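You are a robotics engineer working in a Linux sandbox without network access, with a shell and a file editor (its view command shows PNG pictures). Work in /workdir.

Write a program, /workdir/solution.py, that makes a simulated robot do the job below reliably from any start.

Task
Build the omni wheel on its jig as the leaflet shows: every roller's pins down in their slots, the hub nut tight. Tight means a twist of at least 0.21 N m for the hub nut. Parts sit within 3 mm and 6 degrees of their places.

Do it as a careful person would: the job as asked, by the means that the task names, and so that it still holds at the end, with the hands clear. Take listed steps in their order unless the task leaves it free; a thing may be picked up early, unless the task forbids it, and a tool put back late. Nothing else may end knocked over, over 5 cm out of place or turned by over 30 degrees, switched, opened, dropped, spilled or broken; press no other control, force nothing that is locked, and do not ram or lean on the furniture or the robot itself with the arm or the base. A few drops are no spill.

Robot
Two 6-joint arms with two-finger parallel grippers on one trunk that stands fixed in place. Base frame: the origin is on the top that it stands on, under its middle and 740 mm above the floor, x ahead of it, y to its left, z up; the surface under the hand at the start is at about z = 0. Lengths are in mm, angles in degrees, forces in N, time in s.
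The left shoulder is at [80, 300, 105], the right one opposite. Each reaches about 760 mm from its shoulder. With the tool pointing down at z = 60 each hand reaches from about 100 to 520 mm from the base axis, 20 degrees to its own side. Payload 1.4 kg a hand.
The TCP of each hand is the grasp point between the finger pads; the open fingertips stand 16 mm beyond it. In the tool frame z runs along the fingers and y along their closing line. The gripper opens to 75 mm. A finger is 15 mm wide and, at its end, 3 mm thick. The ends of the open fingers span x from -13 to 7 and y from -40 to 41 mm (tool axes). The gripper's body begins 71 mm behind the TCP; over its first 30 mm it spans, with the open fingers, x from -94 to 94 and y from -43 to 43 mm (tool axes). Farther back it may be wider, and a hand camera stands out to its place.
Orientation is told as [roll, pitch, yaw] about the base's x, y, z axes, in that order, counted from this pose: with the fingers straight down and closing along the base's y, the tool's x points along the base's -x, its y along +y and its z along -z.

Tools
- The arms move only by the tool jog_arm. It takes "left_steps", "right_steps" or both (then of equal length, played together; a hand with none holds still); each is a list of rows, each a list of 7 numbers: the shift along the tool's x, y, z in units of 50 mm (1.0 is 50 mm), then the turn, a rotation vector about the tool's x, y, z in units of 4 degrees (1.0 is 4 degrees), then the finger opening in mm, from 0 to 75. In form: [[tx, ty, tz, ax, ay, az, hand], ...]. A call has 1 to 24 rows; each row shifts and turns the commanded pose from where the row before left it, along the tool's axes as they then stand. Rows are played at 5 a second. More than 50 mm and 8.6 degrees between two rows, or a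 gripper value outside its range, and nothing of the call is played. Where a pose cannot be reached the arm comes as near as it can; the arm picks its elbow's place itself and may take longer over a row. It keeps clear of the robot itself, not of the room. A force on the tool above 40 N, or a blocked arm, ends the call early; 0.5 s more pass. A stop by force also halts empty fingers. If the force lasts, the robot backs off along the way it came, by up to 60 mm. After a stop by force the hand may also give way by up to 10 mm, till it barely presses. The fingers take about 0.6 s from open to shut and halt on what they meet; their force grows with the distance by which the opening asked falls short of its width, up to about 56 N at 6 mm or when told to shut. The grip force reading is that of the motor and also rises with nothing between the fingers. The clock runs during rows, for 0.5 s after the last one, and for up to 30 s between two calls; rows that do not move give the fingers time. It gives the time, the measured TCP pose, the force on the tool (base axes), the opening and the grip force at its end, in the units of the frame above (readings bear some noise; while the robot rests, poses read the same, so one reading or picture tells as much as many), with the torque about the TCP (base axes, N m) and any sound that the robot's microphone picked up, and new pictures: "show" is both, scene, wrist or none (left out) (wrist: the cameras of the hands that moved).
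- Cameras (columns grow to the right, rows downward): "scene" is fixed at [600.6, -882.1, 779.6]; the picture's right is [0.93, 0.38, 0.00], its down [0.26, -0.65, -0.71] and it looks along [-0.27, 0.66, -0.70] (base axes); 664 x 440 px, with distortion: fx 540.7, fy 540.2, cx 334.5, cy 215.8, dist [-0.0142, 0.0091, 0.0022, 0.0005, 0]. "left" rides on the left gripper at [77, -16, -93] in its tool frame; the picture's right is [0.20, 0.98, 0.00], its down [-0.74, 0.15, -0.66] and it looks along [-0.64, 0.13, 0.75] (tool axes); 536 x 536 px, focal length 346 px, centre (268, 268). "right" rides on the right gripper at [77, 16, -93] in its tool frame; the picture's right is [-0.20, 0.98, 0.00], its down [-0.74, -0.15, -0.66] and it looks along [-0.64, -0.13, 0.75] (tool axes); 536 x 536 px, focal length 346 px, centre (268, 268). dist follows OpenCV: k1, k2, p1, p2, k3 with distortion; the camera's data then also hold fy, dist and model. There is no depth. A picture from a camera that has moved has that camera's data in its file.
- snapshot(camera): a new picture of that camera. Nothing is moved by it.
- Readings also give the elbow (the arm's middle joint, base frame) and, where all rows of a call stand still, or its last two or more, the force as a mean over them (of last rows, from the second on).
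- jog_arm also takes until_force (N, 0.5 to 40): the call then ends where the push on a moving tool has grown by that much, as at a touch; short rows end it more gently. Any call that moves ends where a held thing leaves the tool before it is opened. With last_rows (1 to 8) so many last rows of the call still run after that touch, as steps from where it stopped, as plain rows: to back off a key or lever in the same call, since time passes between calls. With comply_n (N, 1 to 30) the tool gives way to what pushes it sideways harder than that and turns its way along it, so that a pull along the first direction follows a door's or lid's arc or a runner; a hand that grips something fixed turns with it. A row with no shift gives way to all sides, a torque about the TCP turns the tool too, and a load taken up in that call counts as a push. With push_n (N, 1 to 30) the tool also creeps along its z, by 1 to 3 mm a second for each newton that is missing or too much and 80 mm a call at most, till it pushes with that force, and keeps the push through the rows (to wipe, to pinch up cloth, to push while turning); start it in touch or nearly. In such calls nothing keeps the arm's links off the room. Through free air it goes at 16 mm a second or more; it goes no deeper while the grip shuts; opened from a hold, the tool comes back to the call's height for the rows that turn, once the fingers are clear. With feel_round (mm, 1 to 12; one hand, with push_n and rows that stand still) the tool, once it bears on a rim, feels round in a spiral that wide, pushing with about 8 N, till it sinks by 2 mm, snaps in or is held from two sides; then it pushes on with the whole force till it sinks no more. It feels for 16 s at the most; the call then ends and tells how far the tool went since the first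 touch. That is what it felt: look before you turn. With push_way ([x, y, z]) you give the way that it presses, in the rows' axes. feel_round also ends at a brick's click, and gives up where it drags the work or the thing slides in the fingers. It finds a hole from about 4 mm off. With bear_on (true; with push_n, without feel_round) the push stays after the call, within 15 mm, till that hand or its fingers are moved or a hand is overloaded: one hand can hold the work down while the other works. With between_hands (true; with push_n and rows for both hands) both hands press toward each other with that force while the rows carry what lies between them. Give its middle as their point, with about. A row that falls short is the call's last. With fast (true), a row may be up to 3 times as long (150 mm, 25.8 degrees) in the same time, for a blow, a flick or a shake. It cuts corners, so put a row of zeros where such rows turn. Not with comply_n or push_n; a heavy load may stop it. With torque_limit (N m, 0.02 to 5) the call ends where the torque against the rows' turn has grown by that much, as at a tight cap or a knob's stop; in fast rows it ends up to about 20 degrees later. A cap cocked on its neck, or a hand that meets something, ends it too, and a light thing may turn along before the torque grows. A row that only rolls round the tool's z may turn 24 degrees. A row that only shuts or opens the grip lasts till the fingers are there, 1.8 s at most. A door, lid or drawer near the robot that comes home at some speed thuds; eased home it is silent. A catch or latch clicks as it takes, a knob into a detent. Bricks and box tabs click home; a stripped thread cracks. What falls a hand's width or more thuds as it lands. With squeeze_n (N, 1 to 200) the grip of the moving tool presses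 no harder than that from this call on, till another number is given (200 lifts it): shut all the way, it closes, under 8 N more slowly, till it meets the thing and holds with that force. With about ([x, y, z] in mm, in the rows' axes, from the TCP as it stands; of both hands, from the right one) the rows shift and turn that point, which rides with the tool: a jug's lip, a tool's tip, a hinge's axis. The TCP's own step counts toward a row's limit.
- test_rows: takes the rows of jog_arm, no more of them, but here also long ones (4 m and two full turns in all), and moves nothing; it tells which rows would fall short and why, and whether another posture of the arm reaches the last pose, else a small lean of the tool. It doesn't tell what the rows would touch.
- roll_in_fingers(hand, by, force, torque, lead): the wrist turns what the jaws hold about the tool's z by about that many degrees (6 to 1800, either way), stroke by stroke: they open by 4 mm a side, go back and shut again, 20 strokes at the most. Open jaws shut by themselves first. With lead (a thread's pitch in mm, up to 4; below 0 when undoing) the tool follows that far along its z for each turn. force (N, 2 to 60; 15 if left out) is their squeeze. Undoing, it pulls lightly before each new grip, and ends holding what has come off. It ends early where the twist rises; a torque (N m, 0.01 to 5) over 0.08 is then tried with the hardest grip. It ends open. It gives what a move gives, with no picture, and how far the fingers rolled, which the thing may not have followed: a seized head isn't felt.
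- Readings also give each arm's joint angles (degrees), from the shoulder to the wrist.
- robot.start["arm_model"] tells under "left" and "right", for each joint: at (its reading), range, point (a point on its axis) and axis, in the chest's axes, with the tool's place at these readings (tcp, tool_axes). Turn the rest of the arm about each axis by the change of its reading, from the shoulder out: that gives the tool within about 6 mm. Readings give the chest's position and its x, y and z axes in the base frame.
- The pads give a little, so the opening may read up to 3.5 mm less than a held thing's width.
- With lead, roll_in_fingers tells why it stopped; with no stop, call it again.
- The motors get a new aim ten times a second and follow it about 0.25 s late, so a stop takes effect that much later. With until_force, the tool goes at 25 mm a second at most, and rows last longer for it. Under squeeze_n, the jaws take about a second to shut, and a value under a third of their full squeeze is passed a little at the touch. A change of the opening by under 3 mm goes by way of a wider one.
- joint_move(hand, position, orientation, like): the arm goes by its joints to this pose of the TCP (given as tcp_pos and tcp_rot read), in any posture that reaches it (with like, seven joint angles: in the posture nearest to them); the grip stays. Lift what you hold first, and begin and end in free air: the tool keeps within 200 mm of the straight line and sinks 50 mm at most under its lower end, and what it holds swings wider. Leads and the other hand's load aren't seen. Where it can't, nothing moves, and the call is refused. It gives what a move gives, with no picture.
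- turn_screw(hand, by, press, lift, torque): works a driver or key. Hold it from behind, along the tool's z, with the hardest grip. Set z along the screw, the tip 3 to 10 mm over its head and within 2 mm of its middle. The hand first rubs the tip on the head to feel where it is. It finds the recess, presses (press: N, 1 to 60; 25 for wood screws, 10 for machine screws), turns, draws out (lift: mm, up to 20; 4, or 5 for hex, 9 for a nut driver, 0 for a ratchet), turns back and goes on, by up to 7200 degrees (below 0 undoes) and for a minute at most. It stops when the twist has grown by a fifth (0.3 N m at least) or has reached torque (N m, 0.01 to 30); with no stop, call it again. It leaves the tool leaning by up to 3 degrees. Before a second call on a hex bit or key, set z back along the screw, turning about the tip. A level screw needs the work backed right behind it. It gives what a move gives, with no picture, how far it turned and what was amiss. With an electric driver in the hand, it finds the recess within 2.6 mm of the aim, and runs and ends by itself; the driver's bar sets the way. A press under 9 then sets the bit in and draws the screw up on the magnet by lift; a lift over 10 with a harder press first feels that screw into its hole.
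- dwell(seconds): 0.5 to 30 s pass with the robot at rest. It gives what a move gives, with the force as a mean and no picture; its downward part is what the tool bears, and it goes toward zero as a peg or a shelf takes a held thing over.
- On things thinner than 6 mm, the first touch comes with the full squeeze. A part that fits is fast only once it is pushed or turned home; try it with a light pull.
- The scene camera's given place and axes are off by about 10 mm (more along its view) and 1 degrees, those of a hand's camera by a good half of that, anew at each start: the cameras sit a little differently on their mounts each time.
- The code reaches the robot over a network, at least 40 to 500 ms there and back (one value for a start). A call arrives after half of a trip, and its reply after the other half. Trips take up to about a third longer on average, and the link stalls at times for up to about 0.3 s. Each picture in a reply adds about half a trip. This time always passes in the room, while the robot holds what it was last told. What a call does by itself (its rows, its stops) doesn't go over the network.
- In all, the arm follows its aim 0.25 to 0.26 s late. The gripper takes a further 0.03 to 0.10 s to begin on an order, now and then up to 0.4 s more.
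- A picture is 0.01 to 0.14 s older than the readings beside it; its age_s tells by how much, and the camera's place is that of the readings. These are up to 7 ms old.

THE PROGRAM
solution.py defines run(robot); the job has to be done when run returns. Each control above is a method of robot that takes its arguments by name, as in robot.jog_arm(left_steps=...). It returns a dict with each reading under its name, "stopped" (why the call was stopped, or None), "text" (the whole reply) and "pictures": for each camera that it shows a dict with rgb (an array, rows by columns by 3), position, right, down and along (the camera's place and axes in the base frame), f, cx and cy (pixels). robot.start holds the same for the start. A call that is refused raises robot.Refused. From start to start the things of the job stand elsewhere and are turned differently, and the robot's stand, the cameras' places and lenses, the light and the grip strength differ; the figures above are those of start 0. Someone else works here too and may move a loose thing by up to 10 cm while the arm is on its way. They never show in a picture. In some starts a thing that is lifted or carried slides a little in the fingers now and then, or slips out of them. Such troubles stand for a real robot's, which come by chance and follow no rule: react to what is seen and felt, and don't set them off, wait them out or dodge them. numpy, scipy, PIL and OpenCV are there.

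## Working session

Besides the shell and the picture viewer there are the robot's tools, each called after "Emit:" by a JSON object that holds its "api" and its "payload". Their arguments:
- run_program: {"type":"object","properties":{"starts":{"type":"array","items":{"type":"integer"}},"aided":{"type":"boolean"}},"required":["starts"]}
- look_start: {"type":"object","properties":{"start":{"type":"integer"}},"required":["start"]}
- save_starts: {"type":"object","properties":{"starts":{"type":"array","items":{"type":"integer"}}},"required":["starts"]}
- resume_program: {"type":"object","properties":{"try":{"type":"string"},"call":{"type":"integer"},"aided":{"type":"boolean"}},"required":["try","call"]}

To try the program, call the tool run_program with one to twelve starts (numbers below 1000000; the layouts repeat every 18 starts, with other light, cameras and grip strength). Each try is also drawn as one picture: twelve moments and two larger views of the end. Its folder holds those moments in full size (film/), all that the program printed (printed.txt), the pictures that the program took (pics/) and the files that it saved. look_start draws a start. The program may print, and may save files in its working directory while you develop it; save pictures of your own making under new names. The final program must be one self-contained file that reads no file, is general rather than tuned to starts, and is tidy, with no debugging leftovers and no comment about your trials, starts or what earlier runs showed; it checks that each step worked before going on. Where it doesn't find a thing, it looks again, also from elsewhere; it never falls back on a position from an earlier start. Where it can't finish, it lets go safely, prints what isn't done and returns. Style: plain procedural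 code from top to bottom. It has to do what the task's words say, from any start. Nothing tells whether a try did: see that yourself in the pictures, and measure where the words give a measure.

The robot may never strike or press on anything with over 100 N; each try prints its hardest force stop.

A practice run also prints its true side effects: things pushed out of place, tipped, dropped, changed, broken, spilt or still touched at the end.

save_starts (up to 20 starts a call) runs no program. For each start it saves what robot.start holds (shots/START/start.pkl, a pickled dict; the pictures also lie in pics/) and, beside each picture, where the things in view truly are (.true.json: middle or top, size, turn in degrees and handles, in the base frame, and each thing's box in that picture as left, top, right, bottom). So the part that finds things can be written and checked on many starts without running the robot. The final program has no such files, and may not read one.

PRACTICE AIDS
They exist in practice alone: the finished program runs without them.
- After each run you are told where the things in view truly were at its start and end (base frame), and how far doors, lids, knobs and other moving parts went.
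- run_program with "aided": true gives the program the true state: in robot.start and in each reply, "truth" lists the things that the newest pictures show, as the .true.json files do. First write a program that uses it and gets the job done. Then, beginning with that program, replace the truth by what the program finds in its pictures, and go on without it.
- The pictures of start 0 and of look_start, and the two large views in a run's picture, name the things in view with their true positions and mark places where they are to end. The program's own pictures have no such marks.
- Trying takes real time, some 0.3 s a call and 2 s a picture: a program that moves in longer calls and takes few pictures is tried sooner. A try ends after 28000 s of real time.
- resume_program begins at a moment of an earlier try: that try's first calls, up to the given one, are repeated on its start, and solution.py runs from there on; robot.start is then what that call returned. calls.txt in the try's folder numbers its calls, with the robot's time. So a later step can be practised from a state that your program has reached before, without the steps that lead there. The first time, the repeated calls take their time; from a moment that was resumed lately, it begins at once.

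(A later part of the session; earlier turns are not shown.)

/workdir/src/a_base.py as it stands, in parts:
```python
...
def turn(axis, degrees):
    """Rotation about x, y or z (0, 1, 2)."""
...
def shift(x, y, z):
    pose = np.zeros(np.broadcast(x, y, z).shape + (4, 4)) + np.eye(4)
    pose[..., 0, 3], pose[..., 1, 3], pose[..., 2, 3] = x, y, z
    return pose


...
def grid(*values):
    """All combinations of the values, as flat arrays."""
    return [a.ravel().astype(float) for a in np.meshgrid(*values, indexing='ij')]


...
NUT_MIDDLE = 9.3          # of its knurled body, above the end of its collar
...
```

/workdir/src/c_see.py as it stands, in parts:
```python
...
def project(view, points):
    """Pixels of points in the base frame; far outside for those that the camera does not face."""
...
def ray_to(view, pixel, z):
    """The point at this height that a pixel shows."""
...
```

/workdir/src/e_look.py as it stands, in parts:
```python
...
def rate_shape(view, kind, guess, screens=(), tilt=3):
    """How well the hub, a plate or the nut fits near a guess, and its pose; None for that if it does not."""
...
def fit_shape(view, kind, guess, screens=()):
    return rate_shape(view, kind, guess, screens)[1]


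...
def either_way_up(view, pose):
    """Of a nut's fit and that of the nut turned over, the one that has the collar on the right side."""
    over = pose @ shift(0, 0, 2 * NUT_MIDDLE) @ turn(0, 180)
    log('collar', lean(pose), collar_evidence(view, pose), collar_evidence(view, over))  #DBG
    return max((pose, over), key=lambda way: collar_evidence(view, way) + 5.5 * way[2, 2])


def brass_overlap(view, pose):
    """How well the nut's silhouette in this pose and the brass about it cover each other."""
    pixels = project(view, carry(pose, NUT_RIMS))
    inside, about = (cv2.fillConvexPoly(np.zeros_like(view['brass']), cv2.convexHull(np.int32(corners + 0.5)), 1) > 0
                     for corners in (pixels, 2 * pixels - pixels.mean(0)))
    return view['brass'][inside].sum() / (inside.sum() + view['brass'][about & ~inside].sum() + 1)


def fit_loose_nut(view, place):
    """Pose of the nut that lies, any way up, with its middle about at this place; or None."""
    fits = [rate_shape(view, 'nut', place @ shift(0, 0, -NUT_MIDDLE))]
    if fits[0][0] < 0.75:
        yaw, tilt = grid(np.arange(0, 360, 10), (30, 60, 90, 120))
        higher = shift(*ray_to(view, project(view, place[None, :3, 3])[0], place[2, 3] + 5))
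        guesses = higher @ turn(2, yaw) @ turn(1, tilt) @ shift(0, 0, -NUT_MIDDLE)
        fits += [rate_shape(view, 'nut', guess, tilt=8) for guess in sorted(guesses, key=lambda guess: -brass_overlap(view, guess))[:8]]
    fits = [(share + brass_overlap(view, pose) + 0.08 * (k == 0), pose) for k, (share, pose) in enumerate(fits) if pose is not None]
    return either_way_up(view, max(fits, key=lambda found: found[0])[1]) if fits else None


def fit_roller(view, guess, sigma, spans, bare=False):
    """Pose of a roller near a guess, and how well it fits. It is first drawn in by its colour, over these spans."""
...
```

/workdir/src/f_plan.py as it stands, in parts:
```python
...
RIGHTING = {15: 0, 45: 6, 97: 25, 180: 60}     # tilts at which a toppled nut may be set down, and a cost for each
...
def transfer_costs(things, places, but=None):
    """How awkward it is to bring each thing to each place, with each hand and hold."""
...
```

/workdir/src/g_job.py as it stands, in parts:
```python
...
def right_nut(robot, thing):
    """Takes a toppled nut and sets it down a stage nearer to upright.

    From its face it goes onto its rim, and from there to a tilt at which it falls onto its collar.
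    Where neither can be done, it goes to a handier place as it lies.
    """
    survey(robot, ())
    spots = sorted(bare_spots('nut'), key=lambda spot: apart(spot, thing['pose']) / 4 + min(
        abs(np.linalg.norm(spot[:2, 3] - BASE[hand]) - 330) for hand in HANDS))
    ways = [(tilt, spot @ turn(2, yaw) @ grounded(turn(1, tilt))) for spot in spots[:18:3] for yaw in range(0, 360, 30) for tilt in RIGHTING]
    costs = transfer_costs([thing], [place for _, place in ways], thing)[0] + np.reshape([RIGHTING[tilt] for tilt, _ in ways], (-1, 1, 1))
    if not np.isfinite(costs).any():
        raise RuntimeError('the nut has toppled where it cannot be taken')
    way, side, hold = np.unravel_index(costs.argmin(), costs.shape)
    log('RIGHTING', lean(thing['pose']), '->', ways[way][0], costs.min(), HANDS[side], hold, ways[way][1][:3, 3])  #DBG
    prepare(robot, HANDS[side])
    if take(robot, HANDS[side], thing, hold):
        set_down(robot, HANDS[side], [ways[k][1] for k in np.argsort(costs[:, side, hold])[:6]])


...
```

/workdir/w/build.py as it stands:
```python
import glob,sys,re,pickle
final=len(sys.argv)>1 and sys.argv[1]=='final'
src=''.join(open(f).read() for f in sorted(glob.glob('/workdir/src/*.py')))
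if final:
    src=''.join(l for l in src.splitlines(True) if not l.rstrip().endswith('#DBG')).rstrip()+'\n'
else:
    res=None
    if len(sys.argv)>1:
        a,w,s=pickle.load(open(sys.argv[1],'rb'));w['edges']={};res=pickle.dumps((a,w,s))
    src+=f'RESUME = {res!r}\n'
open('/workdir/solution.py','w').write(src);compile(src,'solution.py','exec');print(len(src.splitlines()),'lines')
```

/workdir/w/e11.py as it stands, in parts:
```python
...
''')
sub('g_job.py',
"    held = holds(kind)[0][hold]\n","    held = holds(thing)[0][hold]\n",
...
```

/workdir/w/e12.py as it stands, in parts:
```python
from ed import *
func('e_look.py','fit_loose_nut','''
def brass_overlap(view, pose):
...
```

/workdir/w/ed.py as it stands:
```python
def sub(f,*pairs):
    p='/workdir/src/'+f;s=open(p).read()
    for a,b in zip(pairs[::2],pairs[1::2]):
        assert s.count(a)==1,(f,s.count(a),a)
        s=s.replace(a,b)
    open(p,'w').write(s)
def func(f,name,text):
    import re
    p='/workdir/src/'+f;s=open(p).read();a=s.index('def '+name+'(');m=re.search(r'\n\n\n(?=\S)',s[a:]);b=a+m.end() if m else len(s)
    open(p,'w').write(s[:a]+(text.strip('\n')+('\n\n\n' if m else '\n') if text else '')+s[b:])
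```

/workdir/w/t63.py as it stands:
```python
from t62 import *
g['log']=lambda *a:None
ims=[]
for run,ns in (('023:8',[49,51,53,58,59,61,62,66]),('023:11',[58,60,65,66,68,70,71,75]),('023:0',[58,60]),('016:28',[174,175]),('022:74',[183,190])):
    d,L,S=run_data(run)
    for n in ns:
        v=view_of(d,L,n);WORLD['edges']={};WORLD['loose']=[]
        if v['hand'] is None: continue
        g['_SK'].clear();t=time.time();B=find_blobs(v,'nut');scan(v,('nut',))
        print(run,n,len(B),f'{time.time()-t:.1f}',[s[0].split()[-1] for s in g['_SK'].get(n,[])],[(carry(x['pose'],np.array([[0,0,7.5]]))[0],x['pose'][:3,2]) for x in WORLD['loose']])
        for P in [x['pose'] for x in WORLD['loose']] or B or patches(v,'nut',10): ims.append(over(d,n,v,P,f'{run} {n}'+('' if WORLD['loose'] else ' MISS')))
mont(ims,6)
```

```bash
cd /workdir/w; cat > e13.py <<'EOF'
from ed import *
func('e_look.py','fit_loose_nut','''
def fit_loose_nut(view, place):
    """Pose of the nut that lies, any way up, with its middle about at this place; or None."""
    pose = fit_shape(view, 'nut', place @ shift(0, 0, -NUT_MIDDLE))
    if pose is None:
        yaw, tilt = grid(np.arange(0, 360, 10), (30, 60, 90, 120))
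        middle = ray_to(view, project(view, place[None, :3, 3])[0], place[2, 3] + 5)
        guesses = shift(*middle) @ turn(2, yaw) @ turn(1, tilt) @ shift(0, 0, -NUT_MIDDLE)
        fits = [rate_shape(view, 'nut', guess, tilt=8) for guess in sorted(guesses, key=lambda guess: -brass_overlap(view, guess))[:8]]
        fits = [(share, pose) for share, pose in fits if share > 0.69 and abs(pose[2] @ [0, 0, NUT_MIDDLE, 1] - middle[2]) < 7]
        pose = max(fits, key=lambda found: found[0] + brass_overlap(view, found[1]))[1] if fits else None
    return None if pose is None else either_way_up(view, pose)
''')
sub('g_job.py','''    costs = transfer_costs([thing], [place for _, place in ways], thing)[0] + np.reshape([RIGHTING[tilt] for tilt, _ in ways], (-1, 1, 1))
    if not np.isfinite(costs).any():
        raise RuntimeError('the nut has toppled where it cannot be taken')
''','''    if not ways:
        raise RuntimeError('there is no room to right the toppled nut')
    costs = transfer_costs([thing], [place for _, place in ways], thing)[0] + np.reshape([RIGHTING[tilt] for tilt, _ in ways], (-1, 1, 1))
    if not np.isfinite(costs).any():
        return thing.update(sure=False, failed=0)
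''')
EOF
python3 e13.py; python3 t63.py
```

```text
023:8 49 0 0.0 [] []
023:8 51 1 0.3 ['0.74'] [(array([ 479.0, -382.3,    8.0]), array([ 0.0,  0.0, -1.0]))]
023:8 53 1 0.2 ['0.80'] [(array([ 477.1, -383.0,    8.3]), array([ 0.1,  0.1, -1.0]))]
023:8 58 1 1.9 ['NONE', 'NONE', 'NONE', '0.63', 'NONE', 'NONE', 'NONE', 'NONE', 'NONE'] []
023:8 59 1 1.4 ['NONE', '0.84', '0.84', 'NONE', '0.86', '0.84', '0.85', 'NONE', 'NONE'] [(array([ 326.2, -383.0,   13.3]), array([-0.0,  1.0, -0.0]))]
023:8 61 1 1.7 ['NONE', '0.78', '0.72', 'NONE', 'NONE', '0.80', 'NONE', 'NONE', 'NONE'] [(array([ 329.2, -380.1,   11.1]), array([-0.0,  1.0,  0.0]))]
023:8 62 1 1.8 ['NONE', 'NONE', '0.84', 'NONE', '0.83', 'NONE', '0.63', 'NONE', 'NONE'] [(array([ 329.1, -381.0,   14.9]), array([-0.0,  1.0, -0.0]))]
023:8 66 1 0.1 ['0.91'] [(array([ 391.8, -455.9,    8.1]), array([-0.0,  0.0,  1.0]))]
023:11 58 1 0.1 ['0.82'] [(array([ 385.3, -364.3,    7.9]), array([ 0.0,  0.0, -1.0]))]
023:11 60 1 0.2 ['0.81'] [(array([ 386.0, -363.6,    4.9]), array([ 0.0, -0.0, -1.0]))]
023:11 65 1 1.8 ['NONE', 'NONE', 'NONE', '0.84', 'NONE', 'NONE', 'NONE', '0.91', 'NONE'] [(array([ 296.4, -380.7,   14.4]), array([ 0.1,  1.0, -0.0]))]
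023:11 66 1 1.8 ['NONE', '0.70', 'NONE', 'NONE', 'NONE', '0.81', 'NONE', 'NONE', 'NONE'] [(array([ 297.4, -382.5,   14.5]), array([ 0.1,  1.0, -0.1]))]
023:11 68 1 1.5 ['NONE', '0.82', '0.78', 'NONE', 'NONE', '0.65', '0.76', 'NONE', 'NONE'] [(array([ 298.3, -383.0,   11.8]), array([0.0, 1.0, 0.0]))]
023:11 70 1 1.5 ['NONE', 'NONE', 'NONE', 'NONE', '0.84', '0.84', '0.77', 'NONE', '0.75'] [(array([ 301.0, -383.1,   15.6]), array([ 0.1,  1.0, -0.0]))]
023:11 71 1 1.4 ['NONE', '0.71', '0.89', '0.84', 'NONE', '0.74', '0.87', 'NONE', 'NONE'] [(array([ 300.5, -382.4,   16.2]), array([ 0.1,  1.0, -0.0]))]
023:11 75 1 0.1 ['0.90'] [(array([ 364.8, -531.9,    8.3]), array([0.0, 0.0, 1.0]))]
023:0 58 1 0.1 ['0.85'] [(array([ 506.9, -425.5,    9.7]), array([ 0.0,  0.0, -1.0]))]
023:0 60 1 0.2 ['0.79'] [(array([ 507.8, -424.3,    6.9]), array([ 0.0, -0.0, -1.0]))]
016:28 174 1 0.2 ['0.65'] [(array([  76.5, -106.1,    7.9]), array([-0.0,  0.0, -1.0]))]
016:28 175 1 0.2 ['0.80'] [(array([  78.3, -117.9,   13.0]), array([-0.0, -0.0, -1.0]))]
022:74 183 1 1.9 ['NONE', '0.66', 'NONE', '0.67', '0.65', 'NONE', '0.65', 'NONE', '0.62'] []
022:74 190 1 1.7 ['NONE', 'NONE', 'NONE', 'NONE', '0.63', '0.65', 'NONE', 'NONE', 'NONE'] []
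```

View /workdir/w/a.png

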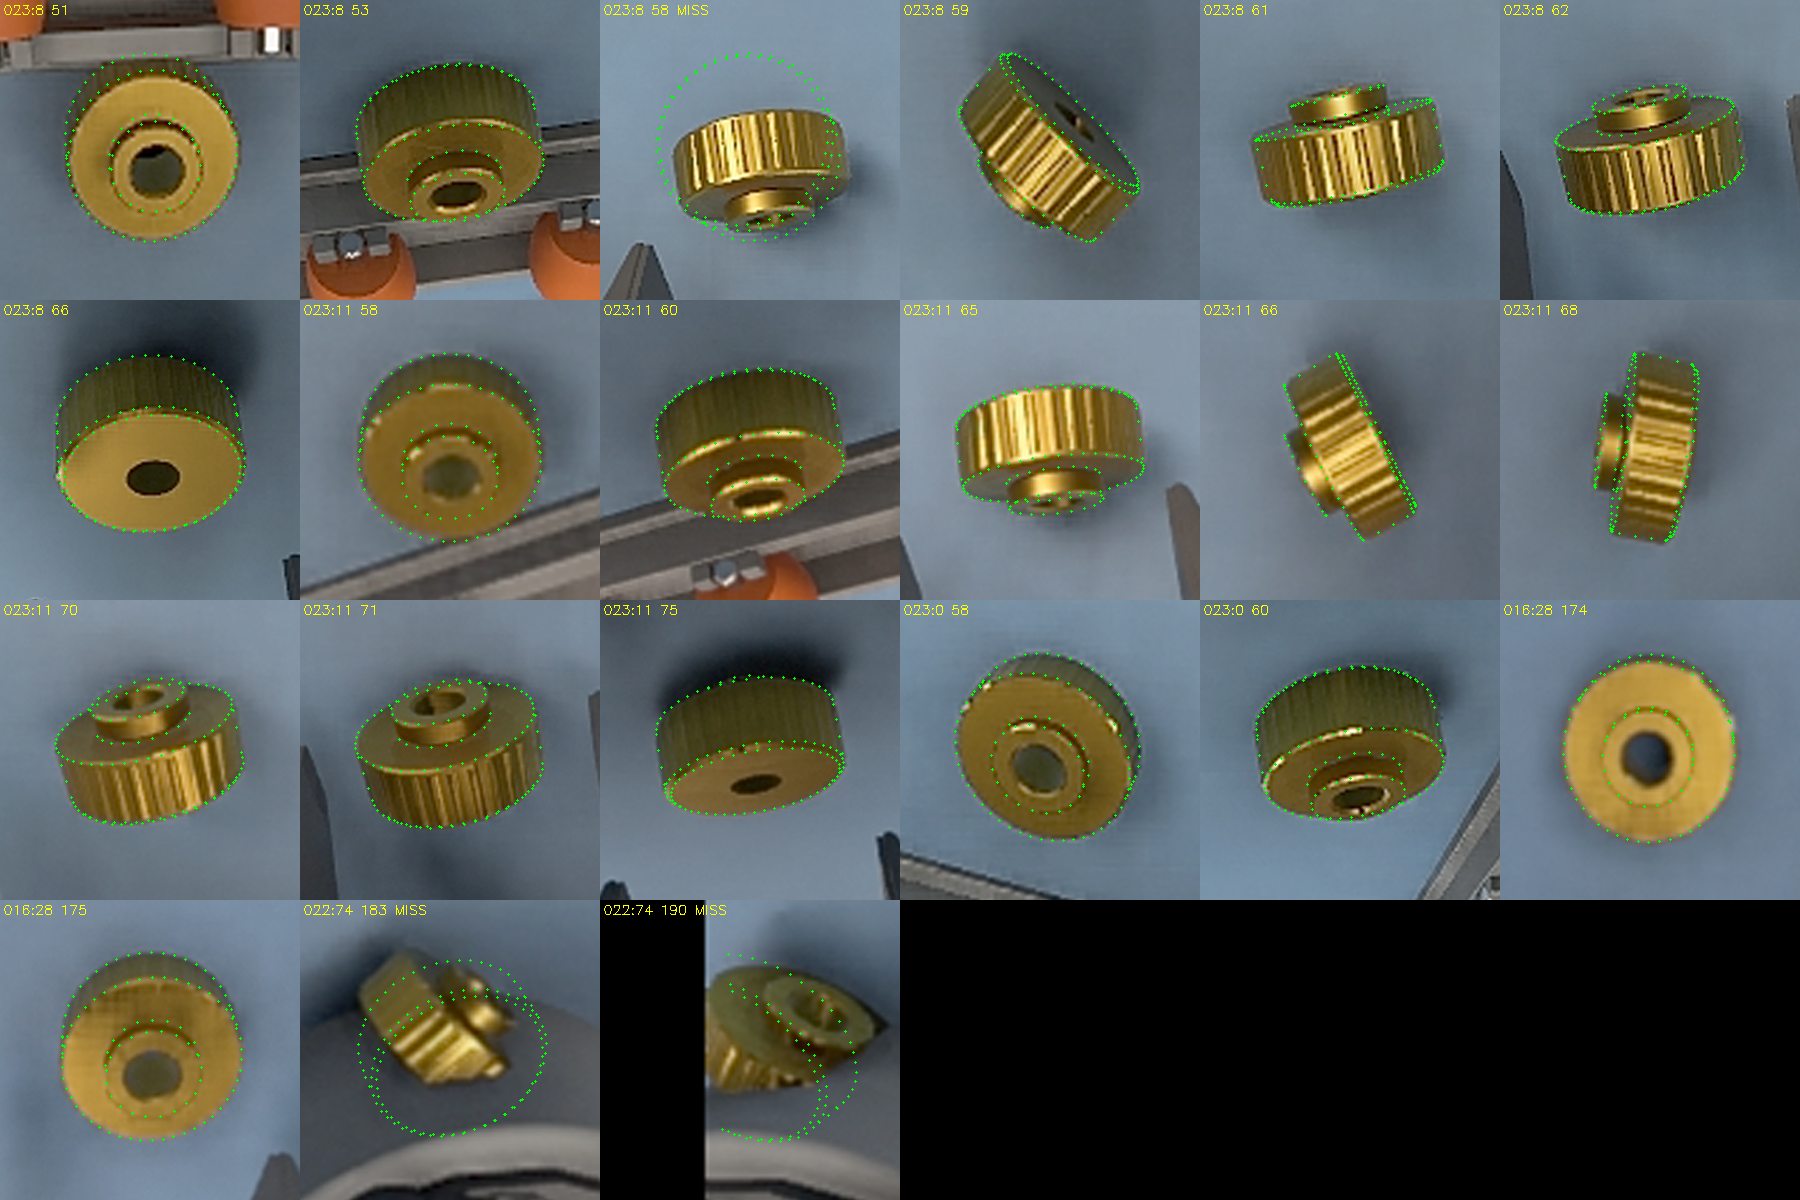

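```bash
cd /workdir; python3 w/build.py; tail -3 solution.py; cd w; timeout 500 python3 -u dry.py "[0,7]" 2>&1 | tail -8; cat st1.py
```

```text
2211 lines
        _run(robot); checkpoint(robot, 'end')  #DBG
    finally: dump()  #DBG
RESUME = None
  File "/workdir/src/g_job.py", line 354, in mount
    for clear, tolerance, heights, nudges in descent(hand, kind, slot):
                                             ~~~~~~~^^^^^^^^^^^^^^^^^^
  File "/workdir/src/g_job.py", line 338, in descent
    return [(15.5, 0.5, [(7, 10.5), (0, 4)], shift(ARM[hand]['lead'] + np.array([0, 0.7, -0.7, 1.4, -1.4, 0.35, -0.35]), 0, 0))]
                                                   ~~~~~~~~~^^^^^^^^
KeyError: 'lead'

import sys,re,glob,numpy as np
np.set_printoptions(suppress=True,precision=1,linewidth=200)
num=lambda s:np.array([float(x) for x in re.findall(r'-?\d+\.\d+|inf',s)])
for f in sorted(glob.glob(f'/workdir/runs/{sys.argv[1]}_start*/log.txt'),key=lambda f:int(re.findall(r'start(\d+)',f)[0])):
    o=[];plan=None;ev=[];n=0;kind=''
    for l in open(f):
        w=l.split()
        if len(w)<4 or not w[1].startswith('c'): continue
        if w[3]=='PLAN': plan=num(l[l.index('['):]);kind=w[4]
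        if w[3]=='take' and ' at ' in l and plan is not None:
            d=np.linalg.norm(num(l.split(' at ')[1])[:2]-plan[:2]);plan=None
            if d>8: ev.append(f'{w[2]}moved{d:.0f}')
        if w[3]=='held':
            h=num(l[l.index('['):]);last=None
            if abs(h[2])>3 or abs(h[0])>2.5 or abs(h[4])>6: ev.append(f'{w[2]}held{h[[0,2,4]]}')
            if n: o.append(n)
            n=0
        if w[3]=='miss':
            n+=1;h=num(l.split('held')[1])[:3]
            if last is not None and np.abs(h-last).max()>2: ev.append(f'{w[2]}slid{h-last}')
            last=h
        for k in ('PUT ASIDE','not held','not where','RELAY','no way','pulled','TROUBLE','blocked','force on','left the','out of reach','NOPLAN','crack'):
            if k in l: ev.append(f'{w[2]}:{k}')
        if 'STRAYS' in l and 'array' in l: ev.append(f'{w[2]}:STRAY')
    print(re.findall(r'start(\d+)',f)[0],'looks',o+[n],*ev)
```

Emit:
{"api": "run_program", "payload": {"starts": [89,90,91,92,93,94,95,96,97,98,99,100]}}

```text
start 89: the program ran to its end; ended at 1018 s after 509 calls; force stops 0; side effects: none; picture: runs/024_start89/film.png
truly, at the start (base frame, mm): middle spoke plate middle [528.0, 313.0, 16.0], turned 59.0 degrees; cover plate middle [259.0, -18.0, 10.0], turned 148.0 degrees; roller middle [493.0, 457.0, 16.0], turned -165.0 degrees; roller middle [448.0, 445.0, 16.0], turned -165.0 degrees; roller middle [404.0, 433.0, 16.0], turned -165.0 degrees; roller middle [359.0, 421.0, 16.0], turned -165.0 degrees; roller middle [315.0, 409.0, 16.0], turned -165.0 degrees; roller middle [230.0, 205.0, 16.0], turned -153.0 degrees; roller middle [189.0, 184.0, 16.0], turned -153.0 degrees; roller middle [148.0, 163.0, 16.0], turned -153.0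 degrees; roller middle [107.0, 142.0, 16.0], turned -153.0 degrees; roller middle [66.0, 121.0, 16.0], turned -153.0 degrees; hub nut middle [179.0, -171.0, 8.0], turned -97.0 degrees; wheel hub middle [383.0, 185.0, 72.0], turned -135.0 degrees; roller holder middle [404.0, 433.0, 9.0], turned -165.0 degrees; roller holder middle [148.0, 163.0, 9.0], turned -153.0 degrees
truly, at the end (base frame, mm): middle spoke plate middle [382.0, 184.0, 70.0], turned 6.0 degrees; cover plate middle [382.0, 185.0, 88.0], turned 78.0 degrees; roller middle [430.0, 189.0, 51.0], turned -174.0 degrees; roller middle [402.0, 139.0, 51.0], turned 114.0 degrees; roller middle [339.0, 208.0, 51.0], turned 150.0 degrees; roller middle [346.0, 151.0, 51.0], turned 43.0 degrees; roller middle [418.0, 216.0, 75.0], turned 42.0 degrees; roller middle [424.0, 159.0, 75.0], turned 150.0 degrees; roller middle [333.0, 179.0, 75.0], turned -174.0 degrees; roller middle [363.0, 229.0, 75.0], turned -66.0 degrees; roller middle [372.0, 136.0, 75.0], turned -102.0 degrees; hub nut middle [382.0, 184.0, 105.0], turned 137.0 degrees; leaflet middle [557.0, -73.0, 133.0], turned -138.0 degrees; roller holder middle [148.0, 163.0, 9.0], turned -153.0 degrees
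The wheel is built; the nut took a twist of 0.48 N m.

start 90: the program ran to its end; ended at 968 s after 551 calls; force stops 0; side effects: none; picture: runs/024_start90/film.png
truly, at the start (base frame, mm): middle spoke plate middle [311.0, -1.0, 16.0], turned 127.0 degrees; cover plate middle [575.0, -194.0, 10.0], turned -48.0 degrees; roller middle [183.0, -127.0, 16.0], turned -47.0 degrees; roller middle [215.0, -161.0, 16.0], turned -47.0 degrees; roller middle [246.0, -195.0, 16.0], turned -47.0 degrees; roller middle [277.0, -229.0, 16.0], turned -47.0 degrees; roller middle [308.0, -262.0, 16.0], turned -47.0 degrees; roller middle [463.0, -328.0, 16.0], turned -32.0 degrees; roller middle [502.0, -352.0, 16.0], turned -32.0 degrees; roller middle [541.0, -376.0, 16.0], turned -32.0 degrees; roller middle [580.0, -400.0, 16.0], turned -32.0 degrees; roller middle [619.0, -425.0, 16.0], turned -32.0 degrees; hub nut middle [614.0, -293.0, 8.0], turned 165.0 degrees; wheel hub middle [416.0, -147.0, 72.0], turned -45.0 degrees; roller holder middle [541.0, -376.0, 9.0], turned -32.0 degrees; roller holder middle [246.0, -195.0, 9.0], turned -47.0 degrees
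truly, at the end (base frame, mm): middle spoke plate middle [418.0, -148.0, 70.0], turned 96.0 degrees; cover plate middle [418.0, -149.0, 88.0], turned -48.0 degrees; roller middle [413.0, -100.0, 51.0], turned -85.0 degrees; roller middle [450.0, -185.0, 51.0], turned -49.0 degrees; roller middle [423.0, -197.0, 75.0], turned -84.0 degrees; roller middle [392.0, -191.0, 51.0], turned -120.0 degrees; roller middle [369.0, -138.0, 51.0], turned -12.0 degrees; roller middle [373.0, -168.0, 75.0], turned -156.0 degrees; roller middle [465.0, -159.0, 75.0], turned -12.0 degrees; roller middle [385.0, -112.0, 75.0], turned 132.0 degrees; roller middle [442.0, -106.0, 75.0], turned 60.0 degrees; hub nut middle [417.0, -149.0, 105.0], turned 138.0 degrees; roller holder middle [247.0, -196.0, 9.0], turned -47.0 degrees; leaflet middle [582.0, 113.0, 133.0], turned -42.0 degrees; wheel hub middle [416.0, -147.0, 72.0], turned -49.0 degrees; roller holder middle [538.0, -375.0, 9.0], turned -32.0 degrees
The wheel is built; the nut took a twist of 0.53 N m.

start 91: the program ran to its end; ended at 946 s after 527 calls; force stops 0; side effects: none; picture: runs/024_start91/film.png
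truly, at the start (base frame, mm): middle spoke plate middle [366.0, 158.0, 16.0], turned 132.0 degrees; cover plate middle [449.0, -333.0, 10.0], turned -2.0 degrees; roller middle [160.0, 67.0, 16.0], turned -93.0 degrees; roller middle [158.0, 21.0, 16.0], turned -93.0 degrees; roller middle [156.0, -25.0, 16.0], turned -93.0 degrees; roller middle [154.0, -71.0, 16.0], turned -93.0 degrees; roller middle [152.0, -117.0, 16.0], turned -93.0 degrees; roller middle [287.0, -324.0, 16.0], turned -86.0 degrees; roller middle [290.0, -370.0, 16.0], turned -86.0 degrees; roller middle [293.0, -416.0, 16.0], turned -86.0 degrees; roller middle [296.0, -462.0, 16.0], turned -86.0 degrees; roller middle [298.0, -507.0, 16.0], turned -86.0 degrees; hub nut middle [414.0, -501.0, 8.0], turned -162.0 degrees; wheel hub middle [340.0, -199.0, 72.0], turned -90.0 degrees; roller holder middle [293.0, -416.0, 9.0], turned -86.0 degrees; leaflet middle [621.0, -227.0, 133.0], turned -90.0 degrees
truly, at the end (base frame, mm): middle spoke plate middle [340.0, -200.0, 70.0], turned -21.0 degrees; cover plate middle [341.0, -199.0, 88.0], turned 51.0 degrees; roller middle [293.0, -213.0, 51.0], turned 15.0 degrees; roller middle [386.0, -218.0, 51.0], turned -21.0 degrees; roller middle [314.0, -159.0, 51.0], turned 123.0 degrees; roller middle [370.0, -162.0, 51.0], turned -129.0 degrees; roller middle [338.0, -249.0, 51.0], turned -93.0 degrees; roller middle [309.0, -238.0, 75.0], turned -129.0 degrees; roller middle [295.0, -182.0, 75.0], turned -21.0 degrees; roller middle [343.0, -151.0, 75.0], turned -93.0 degrees; roller middle [387.0, -187.0, 75.0], turned 15.0 degrees; roller middle [367.0, -241.0, 75.0], turned -57.0 degrees; hub nut middle [340.0, -200.0, 105.0],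 turned -174.0 degrees; roller holder middle [293.0, -417.0, 9.0], turned -87.0 degrees; wheel hub middle [340.0, -199.0, 72.0], turned -93.0 degrees
The wheel is built; the nut took a twist of 0.51 N m.

start 92: the program ran to its end; ended at 1210 s after 565 calls; force stops 0; side effects: none; picture: runs/024_start92/film.png
truly, at the start (base frame, mm): middle spoke plate middle [606.0, 301.0, 16.0], turned -8.0 degrees; cover plate middle [315.0, 1.0, 10.0], turned -1.0 degrees; roller middle [555.0, 461.0, 16.0], turned -156.0 degrees; roller middle [513.0, 442.0, 16.0], turned -156.0 degrees; roller middle [471.0, 423.0, 16.0], turned -156.0 degrees; roller middle [429.0, 404.0, 16.0], turned -156.0 degrees; roller middle [387.0, 385.0, 16.0], turned -156.0 degrees; roller middle [266.0, 144.0, 16.0], turned -165.0 degrees; roller middle [221.0, 133.0, 16.0], turned -165.0 degrees; roller middle [177.0, 121.0, 16.0], turned -165.0 degrees; roller middle [132.0, 109.0, 16.0], turned -165.0 degrees; roller middle [88.0, 97.0, 16.0], turned -165.0 degrees; hub nut middle [345.0, -170.0, 8.0], turned 57.0 degrees; wheel hub middle [383.0, 185.0, 72.0], turned -135.0 degrees; roller holder middle [471.0, 423.0, 9.0], turned -156.0 degrees; roller holder middle [177.0, 121.0, 9.0], turned -165.0 degrees
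truly, at the end (base frame, mm): middle spoke plate middle [382.0, 184.0, 70.0], turned 5.0 degrees; cover plate middle [382.0, 182.0, 88.0], turned -67.0 degrees; roller middle [418.0, 216.0, 75.0], turned 41.0 degrees; roller middle [363.0, 229.0, 75.0], turned -67.0 degrees; roller middle [333.0, 179.0, 75.0], turned -175.0 degrees; roller middle [371.0, 136.0, 75.0], turned -103.0 degrees; roller middle [423.0, 159.0, 75.0], turned -31.0 degrees; roller middle [340.0, 209.0, 51.0], turned -31.0 degrees; roller middle [401.0, 139.0, 51.0], turned -67.0 degrees; roller middle [430.0, 188.0, 51.0], turned -174.0 degrees; roller middle [345.0, 152.0, 51.0], turned -139.0 degrees; hub nut middle [382.0, 184.0, 105.0], turned 53.0 degrees; roller holder middle [178.0, 121.0, 9.0], turned -165.0 degrees; leaflet middle [582.0, -36.0, 133.0], turned -133.0 degrees
The wheel is built; the nut took a twist of 0.47 N m.

start 93: the program ran to its end; ended at 203 s after 229 calls; force stops 0; side effects: none; picture: runs/024_start93/film.png
truly, at the start (base frame, mm): middle spoke plate middle [674.0, 277.0, 16.0], turned -129.0 degrees; cover plate middle [299.0, -38.0, 10.0], turned 24.0 degrees; roller middle [421.0, 325.0, 16.0], turned -145.0 degrees; roller middle [384.0, 298.0, 16.0], turned -145.0 degrees; roller middle [346.0, 272.0, 16.0], turned -145.0 degrees; roller middle [309.0, 245.0, 16.0], turned -145.0 degrees; roller middle [271.0, 219.0, 16.0], turned -145.0 degrees; roller middle [227.0, 163.0, 16.0], turned -133.0 degrees; roller middle [196.0, 129.0, 16.0], turned -133.0 degrees; roller middle [165.0, 96.0, 16.0], turned -133.0 degrees; roller middle [133.0, 62.0, 16.0], turned -133.0 degrees; roller middle [102.0, 28.0, 16.0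], turned -133.0 degrees; hub nut middle [77.0, -89.0, 8.0], turned -26.0 degrees; roller holder middle [346.0, 272.0, 9.0], turned -145.0 degrees; wheel hub middle [383.0, 114.0, 72.0], turned -135.0 degrees; roller holder middle [165.0, 96.0, 9.0], turned -133.0 degrees
truly, at the end (base frame, mm): middle spoke plate middle [674.0, 277.0, 16.0], turned -129.0 degrees; cover plate middle [299.0, -38.0, 10.0], turned 24.0 degrees; roller middle [421.0, 325.0, 16.0], turned -145.0 degrees; roller middle [384.0, 298.0, 16.0], turned -145.0 degrees; roller middle [346.0, 272.0, 16.0], turned -145.0 degrees; roller middle [309.0, 245.0, 16.0], turned -145.0 degrees; roller middle [271.0, 219.0, 16.0], turned -145.0 degrees; roller middle [227.0, 163.0, 16.0], turned -133.0 degrees; roller middle [196.0, 129.0, 16.0], turned -133.0 degrees; roller middle [165.0, 96.0, 16.0], turned -133.0 degrees; roller middle [133.0, 62.0, 16.0], turned -133.0 degrees; roller middle [102.0, 28.0, 16.0], turned -133.0 degrees; hub nut middle [77.0, -89.0, 8.0], turned -26.0 degrees; wheel hub middle [383.0, 114.0, 72.0], turned -135.0 degrees; roller holder middle [346.0, 272.0, 9.0], turned -145.0 degrees; roller holder middle [165.0, 96.0, 9.0], turned -133.0 degrees
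Not finished: no loose roller was found. Still to mount: 10 rollers and both plates; the nut is not tight.

start 94: the program ran to its end; ended at 1010 s after 510 calls; force stops 0; side effects: none; picture: runs/024_start94/film.png
truly, at the start (base frame, mm): middle spoke plate middle [533.0, 236.0, 16.0], turned -132.0 degrees; cover plate middle [385.0, -28.0, 10.0], turned 135.0 degrees; roller middle [465.0, 409.0, 16.0], turned -121.0 degrees; roller middle [441.0, 369.0, 16.0], turned -121.0 degrees; roller middle [418.0, 330.0, 16.0], turned -121.0 degrees; roller middle [394.0, 290.0, 16.0], turned -121.0 degrees; roller middle [371.0, 251.0, 16.0], turned -121.0 degrees; roller middle [288.0, 53.0, 16.0], turned -130.0 degrees; roller middle [258.0, 18.0, 16.0], turned -130.0 degrees; roller middle [228.0, -17.0, 16.0], turned -130.0 degrees; roller middle [199.0, -52.0, 16.0], turned -130.0 degrees; roller middle [169.0, -88.0, 16.0], turned -130.0 degrees; hub nut middle [162.0, -191.0, 8.0], turned -25.0 degrees; roller holder middle [418.0, 330.0, 9.0], turned -121.0 degrees; wheel hub middle [383.0, 114.0, 72.0], turned -135.0 degrees; leaflet middle [541.0, -153.0, 133.0], turned -131.0 degrees
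truly, at the end (base frame, mm): middle spoke plate middle [382.0, 113.0, 70.0], turned -136.0 degrees; cover plate middle [381.0, 114.0, 88.0], turned 152.0 degrees; roller middle [430.0, 119.0, 51.0], turned -173.0 degrees; roller middle [425.0, 90.0, 75.0], turned -28.0 degrees; roller middle [339.0, 136.0, 51.0], turned 152.0 degrees; roller middle [373.0, 65.0, 75.0], turned -100.0 degrees; roller middle [403.0, 69.0, 51.0], turned -65.0 degrees; roller middle [417.0, 147.0, 75.0], turned -136.0 degrees; roller middle [391.0, 161.0, 51.0], turned -100.0 degrees; roller middle [346.0, 79.0, 51.0], turned -136.0 degrees; roller middle [333.0, 106.0, 75.0], turned -172.0 degrees; roller middle [361.0, 157.0, 75.0], turned -64.0 degrees; hub nut middle [382.0, 113.0, 105.0], turned -28.0 degrees; roller holder middle [418.0, 330.0, 9.0], turned -121.0 degrees; leaflet middle [541.0, -153.0, 133.0], turned -131.0 degrees; roller holder middle [229.0, -16.0, 9.0], turned -130.0 degrees
The wheel is built; the nut took a twist of 0.51 N m.

start 95: the program ran to its end; ended at 1486 s after 695 calls; force stops 0; side effects: none; picture: runs/024_start95/film.png
truly, at the start (base frame, mm): middle spoke plate middle [729.0, 2.0, 16.0], turned 104.0 degrees; cover plate middle [202.0, -130.0, 10.0], turned 166.0 degrees; roller middle [606.0, 126.0, 16.0], turned 174.0 degrees; roller middle [560.0, 131.0, 16.0], turned 174.0 degrees; roller middle [514.0, 136.0, 16.0], turned 174.0 degrees; roller middle [469.0, 141.0, 16.0], turned 174.0 degrees; roller middle [423.0, 147.0, 16.0], turned 174.0 degrees; roller middle [297.0, 15.0, 16.0], turned -173.0 degrees; roller middle [252.0, 9.0, 16.0], turned -173.0 degrees; roller middle [206.0, 3.0,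 16.0], turned -173.0 degrees; roller middle [160.0, -2.0, 16.0], turned -173.0 degrees; roller middle [115.0, -8.0, 16.0], turned -173.0 degrees; hub nut middle [65.0, 81.0, 8.0], turned 48.0 degrees; leaflet middle [355.0, -348.0, 133.0], turned -173.0 degrees; wheel hub middle [401.0, -40.0, 72.0], turned 180.0 degrees; roller holder middle [514.0, 136.0, 9.0], turned 174.0 degrees
truly, at the end (base frame, mm): middle spoke plate middle [400.0, -40.0, 70.0], turned 176.0 degrees; cover plate middle [399.0, -40.0, 88.0], turned 176.0 degrees; roller middle [412.0, -88.0, 75.0], turned -77.0 degrees; roller middle [363.0, -9.0, 75.0], turned 140.0 degrees; roller middle [419.0, 5.0, 75.0], turned -112.0 degrees; roller middle [388.0, 7.0, 51.0], turned -76.0 degrees; roller middle [351.0, -37.0, 51.0], turned 176.0 degrees; roller middle [449.0, -44.0, 75.0], turned 176.0 degrees; roller middle [359.0, -66.0, 75.0], turned -148.0 degrees; roller middle [382.0, -86.0, 51.0], turned 68.0 degrees; roller middle [438.0, -72.0, 51.0], turned 140.0 degrees; hub nut middle [400.0, -40.0, 105.0], turned -80.0 degrees; leaflet middle [355.0, -348.0, 133.0], turned -173.0 degrees; wheel hub middle [401.0, -40.0, 72.0], turned 176.0 degrees; roller holder middle [196.0, 22.0, 9.0], turned 177.0 degrees; roller holder middle [512.0, 136.0, 9.0], turned 174.0 degrees
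The wheel is built; the nut took a twist of 0.52 N m.

start 96: the program ran to its end; ended at 974 s after 529 calls; force stops 0; side effects: none; picture: runs/024_start96/film.png
truly, at the start (base frame, mm): middle spoke plate middle [291.0, 9.0, 16.0], turned -48.0 degrees; cover plate middle [553.0, -262.0, 10.0], turned 21.0 degrees; roller middle [101.0, -12.0, 16.0], turned -38.0 degrees; roller middle [137.0, -40.0, 16.0], turned -38.0 degrees; roller middle [173.0, -68.0, 16.0], turned -38.0 degrees; roller middle [210.0, -96.0, 16.0], turned -38.0 degrees; roller middle [246.0, -124.0, 16.0], turned -38.0 degrees; roller middle [301.0, -306.0, 16.0], turned -36.0 degrees; roller middle [339.0, -332.0, 16.0], turned -36.0 degrees; roller middle [376.0, -359.0, 16.0], turned -36.0 degrees; roller middle [413.0, -386.0, 16.0], turned -36.0 degrees; roller middle [451.0, -413.0, 16.0], turned -36.0 degrees; hub nut middle [458.0, -501.0, 8.0], turned 125.0 degrees; wheel hub middle [381.0, -183.0, 72.0], turned -45.0 degrees; roller holder middle [376.0, -359.0, 9.0], turned -36.0 degrees; roller holder middle [173.0, -68.0, 9.0], turned -38.0 degrees
truly, at the end (base frame, mm): middle spoke plate middle [382.0, -184.0, 70.0], turned -121.0 degrees; cover plate middle [383.0, -183.0, 88.0], turned 23.0 degrees; roller middle [351.0, -147.0, 75.0], turned -49.0 degrees; roller middle [387.0, -233.0, 75.0], turned -85.0 degrees; roller middle [430.0, -196.0, 75.0], turned 167.0 degrees; roller middle [407.0, -142.0, 75.0], turned -121.0 degrees; roller middle [337.0, -203.0, 75.0], turned -157.0 degrees; roller middle [334.0, -173.0, 51.0], turned -13.0 degrees; roller middle [427.0, -165.0, 51.0], turned -157.0 degrees; roller middle [357.0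, -226.0, 51.0], turned -121.0 degrees; hub nut middle [382.0, -184.0, 105.0], turned 137.0 degrees; roller holder middle [174.0, -68.0, 9.0], turned -38.0 degrees; leaflet middle [579.0, 47.0, 133.0], turned -45.0 degrees
The wheel is built; the nut took a twist of 0.46 N m.

start 97: the program ran to its end; ended at 1073 s after 497 calls; force stops 0; side effects: none; picture: runs/024_start97/film.png
truly, at the start (base frame, mm): middle spoke plate middle [549.0, 195.0, 16.0], turned -116.0 degrees; cover plate middle [280.0, -105.0, 10.0], turned -159.0 degrees; roller middle [421.0, 345.0, 16.0], turned -138.0 degrees; roller middle [387.0, 314.0, 16.0], turned -138.0 degrees; roller middle [353.0, 283.0, 16.0], turned -138.0 degrees; roller middle [319.0, 252.0, 16.0], turned -138.0 degrees; roller middle [285.0, 221.0, 16.0], turned -138.0 degrees; roller middle [242.0, 52.0, 16.0], turned -146.0 degrees; roller middle [204.0, 26.0, 16.0], turned -146.0 degrees; roller middle [166.0, 0.0, 16.0], turned -146.0 degrees; roller middle [128.0, -26.0, 16.0], turned -146.0 degrees; roller middle [90.0, -52.0, 16.0], turned -146.0 degrees; hub nut middle [6.0, -103.0, 8.0], turned 21.0 degrees; roller holder middle [353.0, 283.0, 9.0], turned -138.0 degrees; wheel hub middle [383.0, 114.0, 72.0], turned -135.0 degrees; leaflet middle [526.0, -152.0, 133.0], turned -134.0 degrees
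truly, at the end (base frame, mm): middle spoke plate middle [382.0, 113.0, 70.0], turned -138.0 degrees; cover plate middle [381.0, 112.0, 88.0], turned -139.0 degrees; roller middle [340.0, 138.0, 51.0], turned 150.0 degrees; roller middle [392.0, 161.0, 51.0], turned -101.0 degrees; roller middle [345.0, 80.0, 51.0], turned -138.0 degrees; roller middle [333.0, 108.0, 75.0], turned -174.0 degrees; roller middle [371.0, 65.0, 75.0], turned -102.0 degrees; roller middle [401.0, 68.0, 51.0], turned -65.0 degrees; roller middle [430.0, 118.0, 51.0], turned -174.0 degrees; roller middle [419.0, 145.0, 75.0], turned -138.0 degrees; roller middle [424.0, 88.0, 75.0], turned -31.0 degrees; roller middle [363.0, 158.0, 75.0], turned -66.0 degrees; hub nut middle [382.0, 113.0, 105.0], turned 4.0 degrees; roller holder middle [355.0, 285.0, 9.0], turned -138.0 degrees; wheel hub middle [383.0, 114.0, 72.0], turned -137.0 degrees
The wheel is built; the nut took a twist of 0.47 N m.

start 98: the program ran to its end; ended at 1143 s after 504 calls; force stops 0; side effects: none; picture: runs/024_start98/film.png
truly, at the start (base frame, mm): middle spoke plate middle [288.0, -33.0, 16.0], turned 55.0 degrees; cover plate middle [527.0, -196.0, 10.0], turned 144.0 degrees; roller middle [117.0, -51.0, 16.0], turned -75.0 degrees; roller middle [129.0, -96.0, 16.0], turned -75.0 degrees; roller middle [141.0, -140.0, 16.0], turned -75.0 degrees; roller middle [153.0, -185.0, 16.0], turned -75.0 degrees; roller middle [166.0, -229.0, 16.0], turned -75.0 degrees; roller middle [447.0, -304.0, 16.0], turned -40.0 degrees; roller middle [483.0, -333.0, 16.0], turned -40.0 degrees; roller middle [518.0, -362.0, 16.0], turned -40.0 degrees; roller middle [554.0, -392.0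, 16.0], turned -40.0 degrees; roller middle [589.0, -421.0, 16.0], turned -40.0 degrees; hub nut middle [344.0, -316.0, 8.0], turned 124.0 degrees; wheel hub middle [381.0, -183.0, 72.0], turned -45.0 degrees; roller holder middle [518.0, -362.0, 9.0], turned -40.0 degrees; roller holder middle [141.0, -140.0, 9.0], turned -75.0 degrees
truly, at the end (base frame, mm): middle spoke plate middle [382.0, -184.0, 70.0], turned 24.0 degrees; cover plate middle [383.0, -185.0, 88.0], turned -48.0 degrees; roller middle [406.0, -142.0, 75.0], turned -121.0 degrees; roller middle [414.0, -220.0, 51.0], turned -48.0 degrees; roller middle [337.0, -203.0, 75.0], turned -157.0 degrees; roller middle [357.0, -226.0, 51.0], turned -120.0 degrees; roller middle [427.0, -164.0, 51.0], turned -156.0 degrees; roller middle [349.0, -147.0, 75.0], turned -48.0 degrees; roller middle [386.0, -232.0, 75.0], turned -85.0 degrees; roller middle [429.0, -195.0, 75.0], turned 168.0 degrees; hub nut middle [382.0, -184.0, 105.0], turned 12.0 degrees; roller holder middle [142.0, -141.0, 9.0], turned -75.0 degrees; wheel hub middle [381.0, -183.0, 72.0], turned -48.0 degrees; leaflet middle [625.0, -1.0, 133.0], turned -43.0 degrees
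The wheel is built; the nut took a twist of 0.52 N m.

start 99: the program ran to its end; ended at 1265 s after 624 calls; force stops 0; side effects: none; picture: runs/024_start99/film.png
truly, at the start (base frame, mm): middle spoke plate middle [224.0, -14.0, 16.0], turned 70.0 degrees; cover plate middle [485.0, -267.0, 10.0], turned -45.0 degrees; roller middle [29.0, -96.0, 16.0], turned -36.0 degrees; roller middle [66.0, -123.0, 16.0], turned -36.0 degrees; roller middle [104.0, -151.0, 16.0], turned -36.0 degrees; roller middle [141.0, -178.0, 16.0], turned -36.0 degrees; roller middle [178.0, -205.0, 16.0], turned -36.0 degrees; roller middle [317.0, -327.0, 16.0], turned -35.0 degrees; roller middle [355.0, -353.0, 16.0], turned -35.0 degrees; roller middle [393.0, -379.0, 16.0], turned -35.0 degrees; roller middle [431.0, -405.0, 16.0], turned -35.0 degrees; roller middle [468.0, -431.0, 16.0], turned -35.0 degrees; hub nut middle [568.0, -393.0, 8.0], turned 131.0 degrees; roller holder middle [393.0, -379.0, 9.0], turned -35.0 degrees; wheel hub middle [345.0, -147.0, 72.0], turned -45.0 degrees; roller holder middle [104.0, -151.0, 9.0], turned -36.0 degrees
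truly, at the end (base frame, mm): middle spoke plate middle [347.0, -149.0, 70.0], turned 25.0 degrees; cover plate middle [348.0, -150.0, 88.0], turned -47.0 degrees; roller middle [314.0, -112.0, 75.0], turned -48.0 degrees; roller middle [352.0, -197.0, 75.0], turned -84.0 degrees; roller middle [394.0, -159.0, 75.0], turned -11.0 degrees; roller middle [302.0, -169.0, 75.0], turned 25.0 degrees; roller middle [371.0, -106.0, 75.0], turned 61.0 degrees; roller middle [391.0, -128.0, 51.0], turned 24.0 degrees; roller middle [341.0, -100.0, 51.0], turned -84.0 degrees; roller middle [299.0, -139.0, 51.0], turned -12.0 degrees; roller middle [322.0, -191.0, 51.0], turned -120.0 degrees; roller middle [379.0, -185.0, 51.0], turned -48.0 degrees; hub nut middle [347.0, -148.0, 105.0], turned 128.0 degrees; wheel hub middle [346.0, -147.0, 72.0], turned -48.0 degrees; roller holder middle [104.0, -150.0, 9.0], turned -36.0 degrees; leaflet middle [578.0, 6.0, 133.0], turned -47.0 degrees
The wheel is built; the nut took a twist of 0.51 N m.

start 100: the program ran to its end; ended at 972 s after 532 calls; force stops 0; side effects: none; picture: runs/024_start100/film.png
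truly, at the start (base frame, mm): middle spoke plate middle [553.0, 268.0, 16.0], turned -124.0 degrees; cover plate middle [312.0, -81.0, 10.0], turned -72.0 degrees; roller middle [431.0, 323.0, 16.0], turned -161.0 degrees; roller middle [387.0, 308.0, 16.0], turned -161.0 degrees; roller middle [344.0, 293.0, 16.0], turned -161.0 degrees; roller middle [300.0, 277.0, 16.0], turned -161.0 degrees; roller middle [257.0, 262.0, 16.0], turned -161.0 degrees; roller middle [249.0, 66.0, 16.0], turned -148.0 degrees; roller middle [210.0, 42.0, 16.0], turned -148.0 degrees; roller middle [170.0, 18.0, 16.0], turned -148.0 degrees; roller middle [131.0, -6.0, 16.0], turned -148.0 degrees; roller middle [92.0, -30.0, 16.0], turned -148.0 degrees; hub nut middle [185.0, -212.0, 8.0], turned 151.0 degrees; roller holder middle [344.0, 293.0, 9.0], turned -161.0 degrees; wheel hub middle [383.0, 114.0, 72.0], turned -135.0 degrees; leaflet middle [569.0, -120.0, 133.0], turned -139.0 degrees
truly, at the end (base frame, mm): middle spoke plate middle [382.0, 113.0, 70.0], turned -138.0 degrees; cover plate middle [382.0, 112.0, 88.0], turned -66.0 degrees; roller middle [333.0, 108.0, 75.0], turned -174.0 degrees; roller middle [362.0, 158.0, 75.0], turned -67.0 degrees; roller middle [424.0, 89.0, 75.0], turned -30.0 degrees; roller middle [371.0, 65.0, 75.0], turned -102.0 degrees; roller middle [418.0, 145.0, 75.0], turned -138.0 degrees; roller middle [345.0, 81.0, 51.0], turned -139.0 degrees; roller middle [340.0, 138.0, 51.0], turned 149.0 degrees; roller middle [393.0, 161.0, 51.0], turned -103.0 degrees; roller middle [430.0, 118.0, 51.0], turned -175.0 degrees; roller middle [401.0, 68.0, 51.0], turned 113.0 degrees; hub nut middle [382.0, 113.0, 105.0], turned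 146.0 degrees; roller holder middle [343.0, 293.0, 9.0], turned -161.0 degrees; leaflet middle [569.0, -120.0, 133.0], turned -139.0 degrees; roller holder middle [172.0, 17.0, 9.0], turned -148.0 degrees
The wheel is built; the nut took a twist of 0.47 N m.
```

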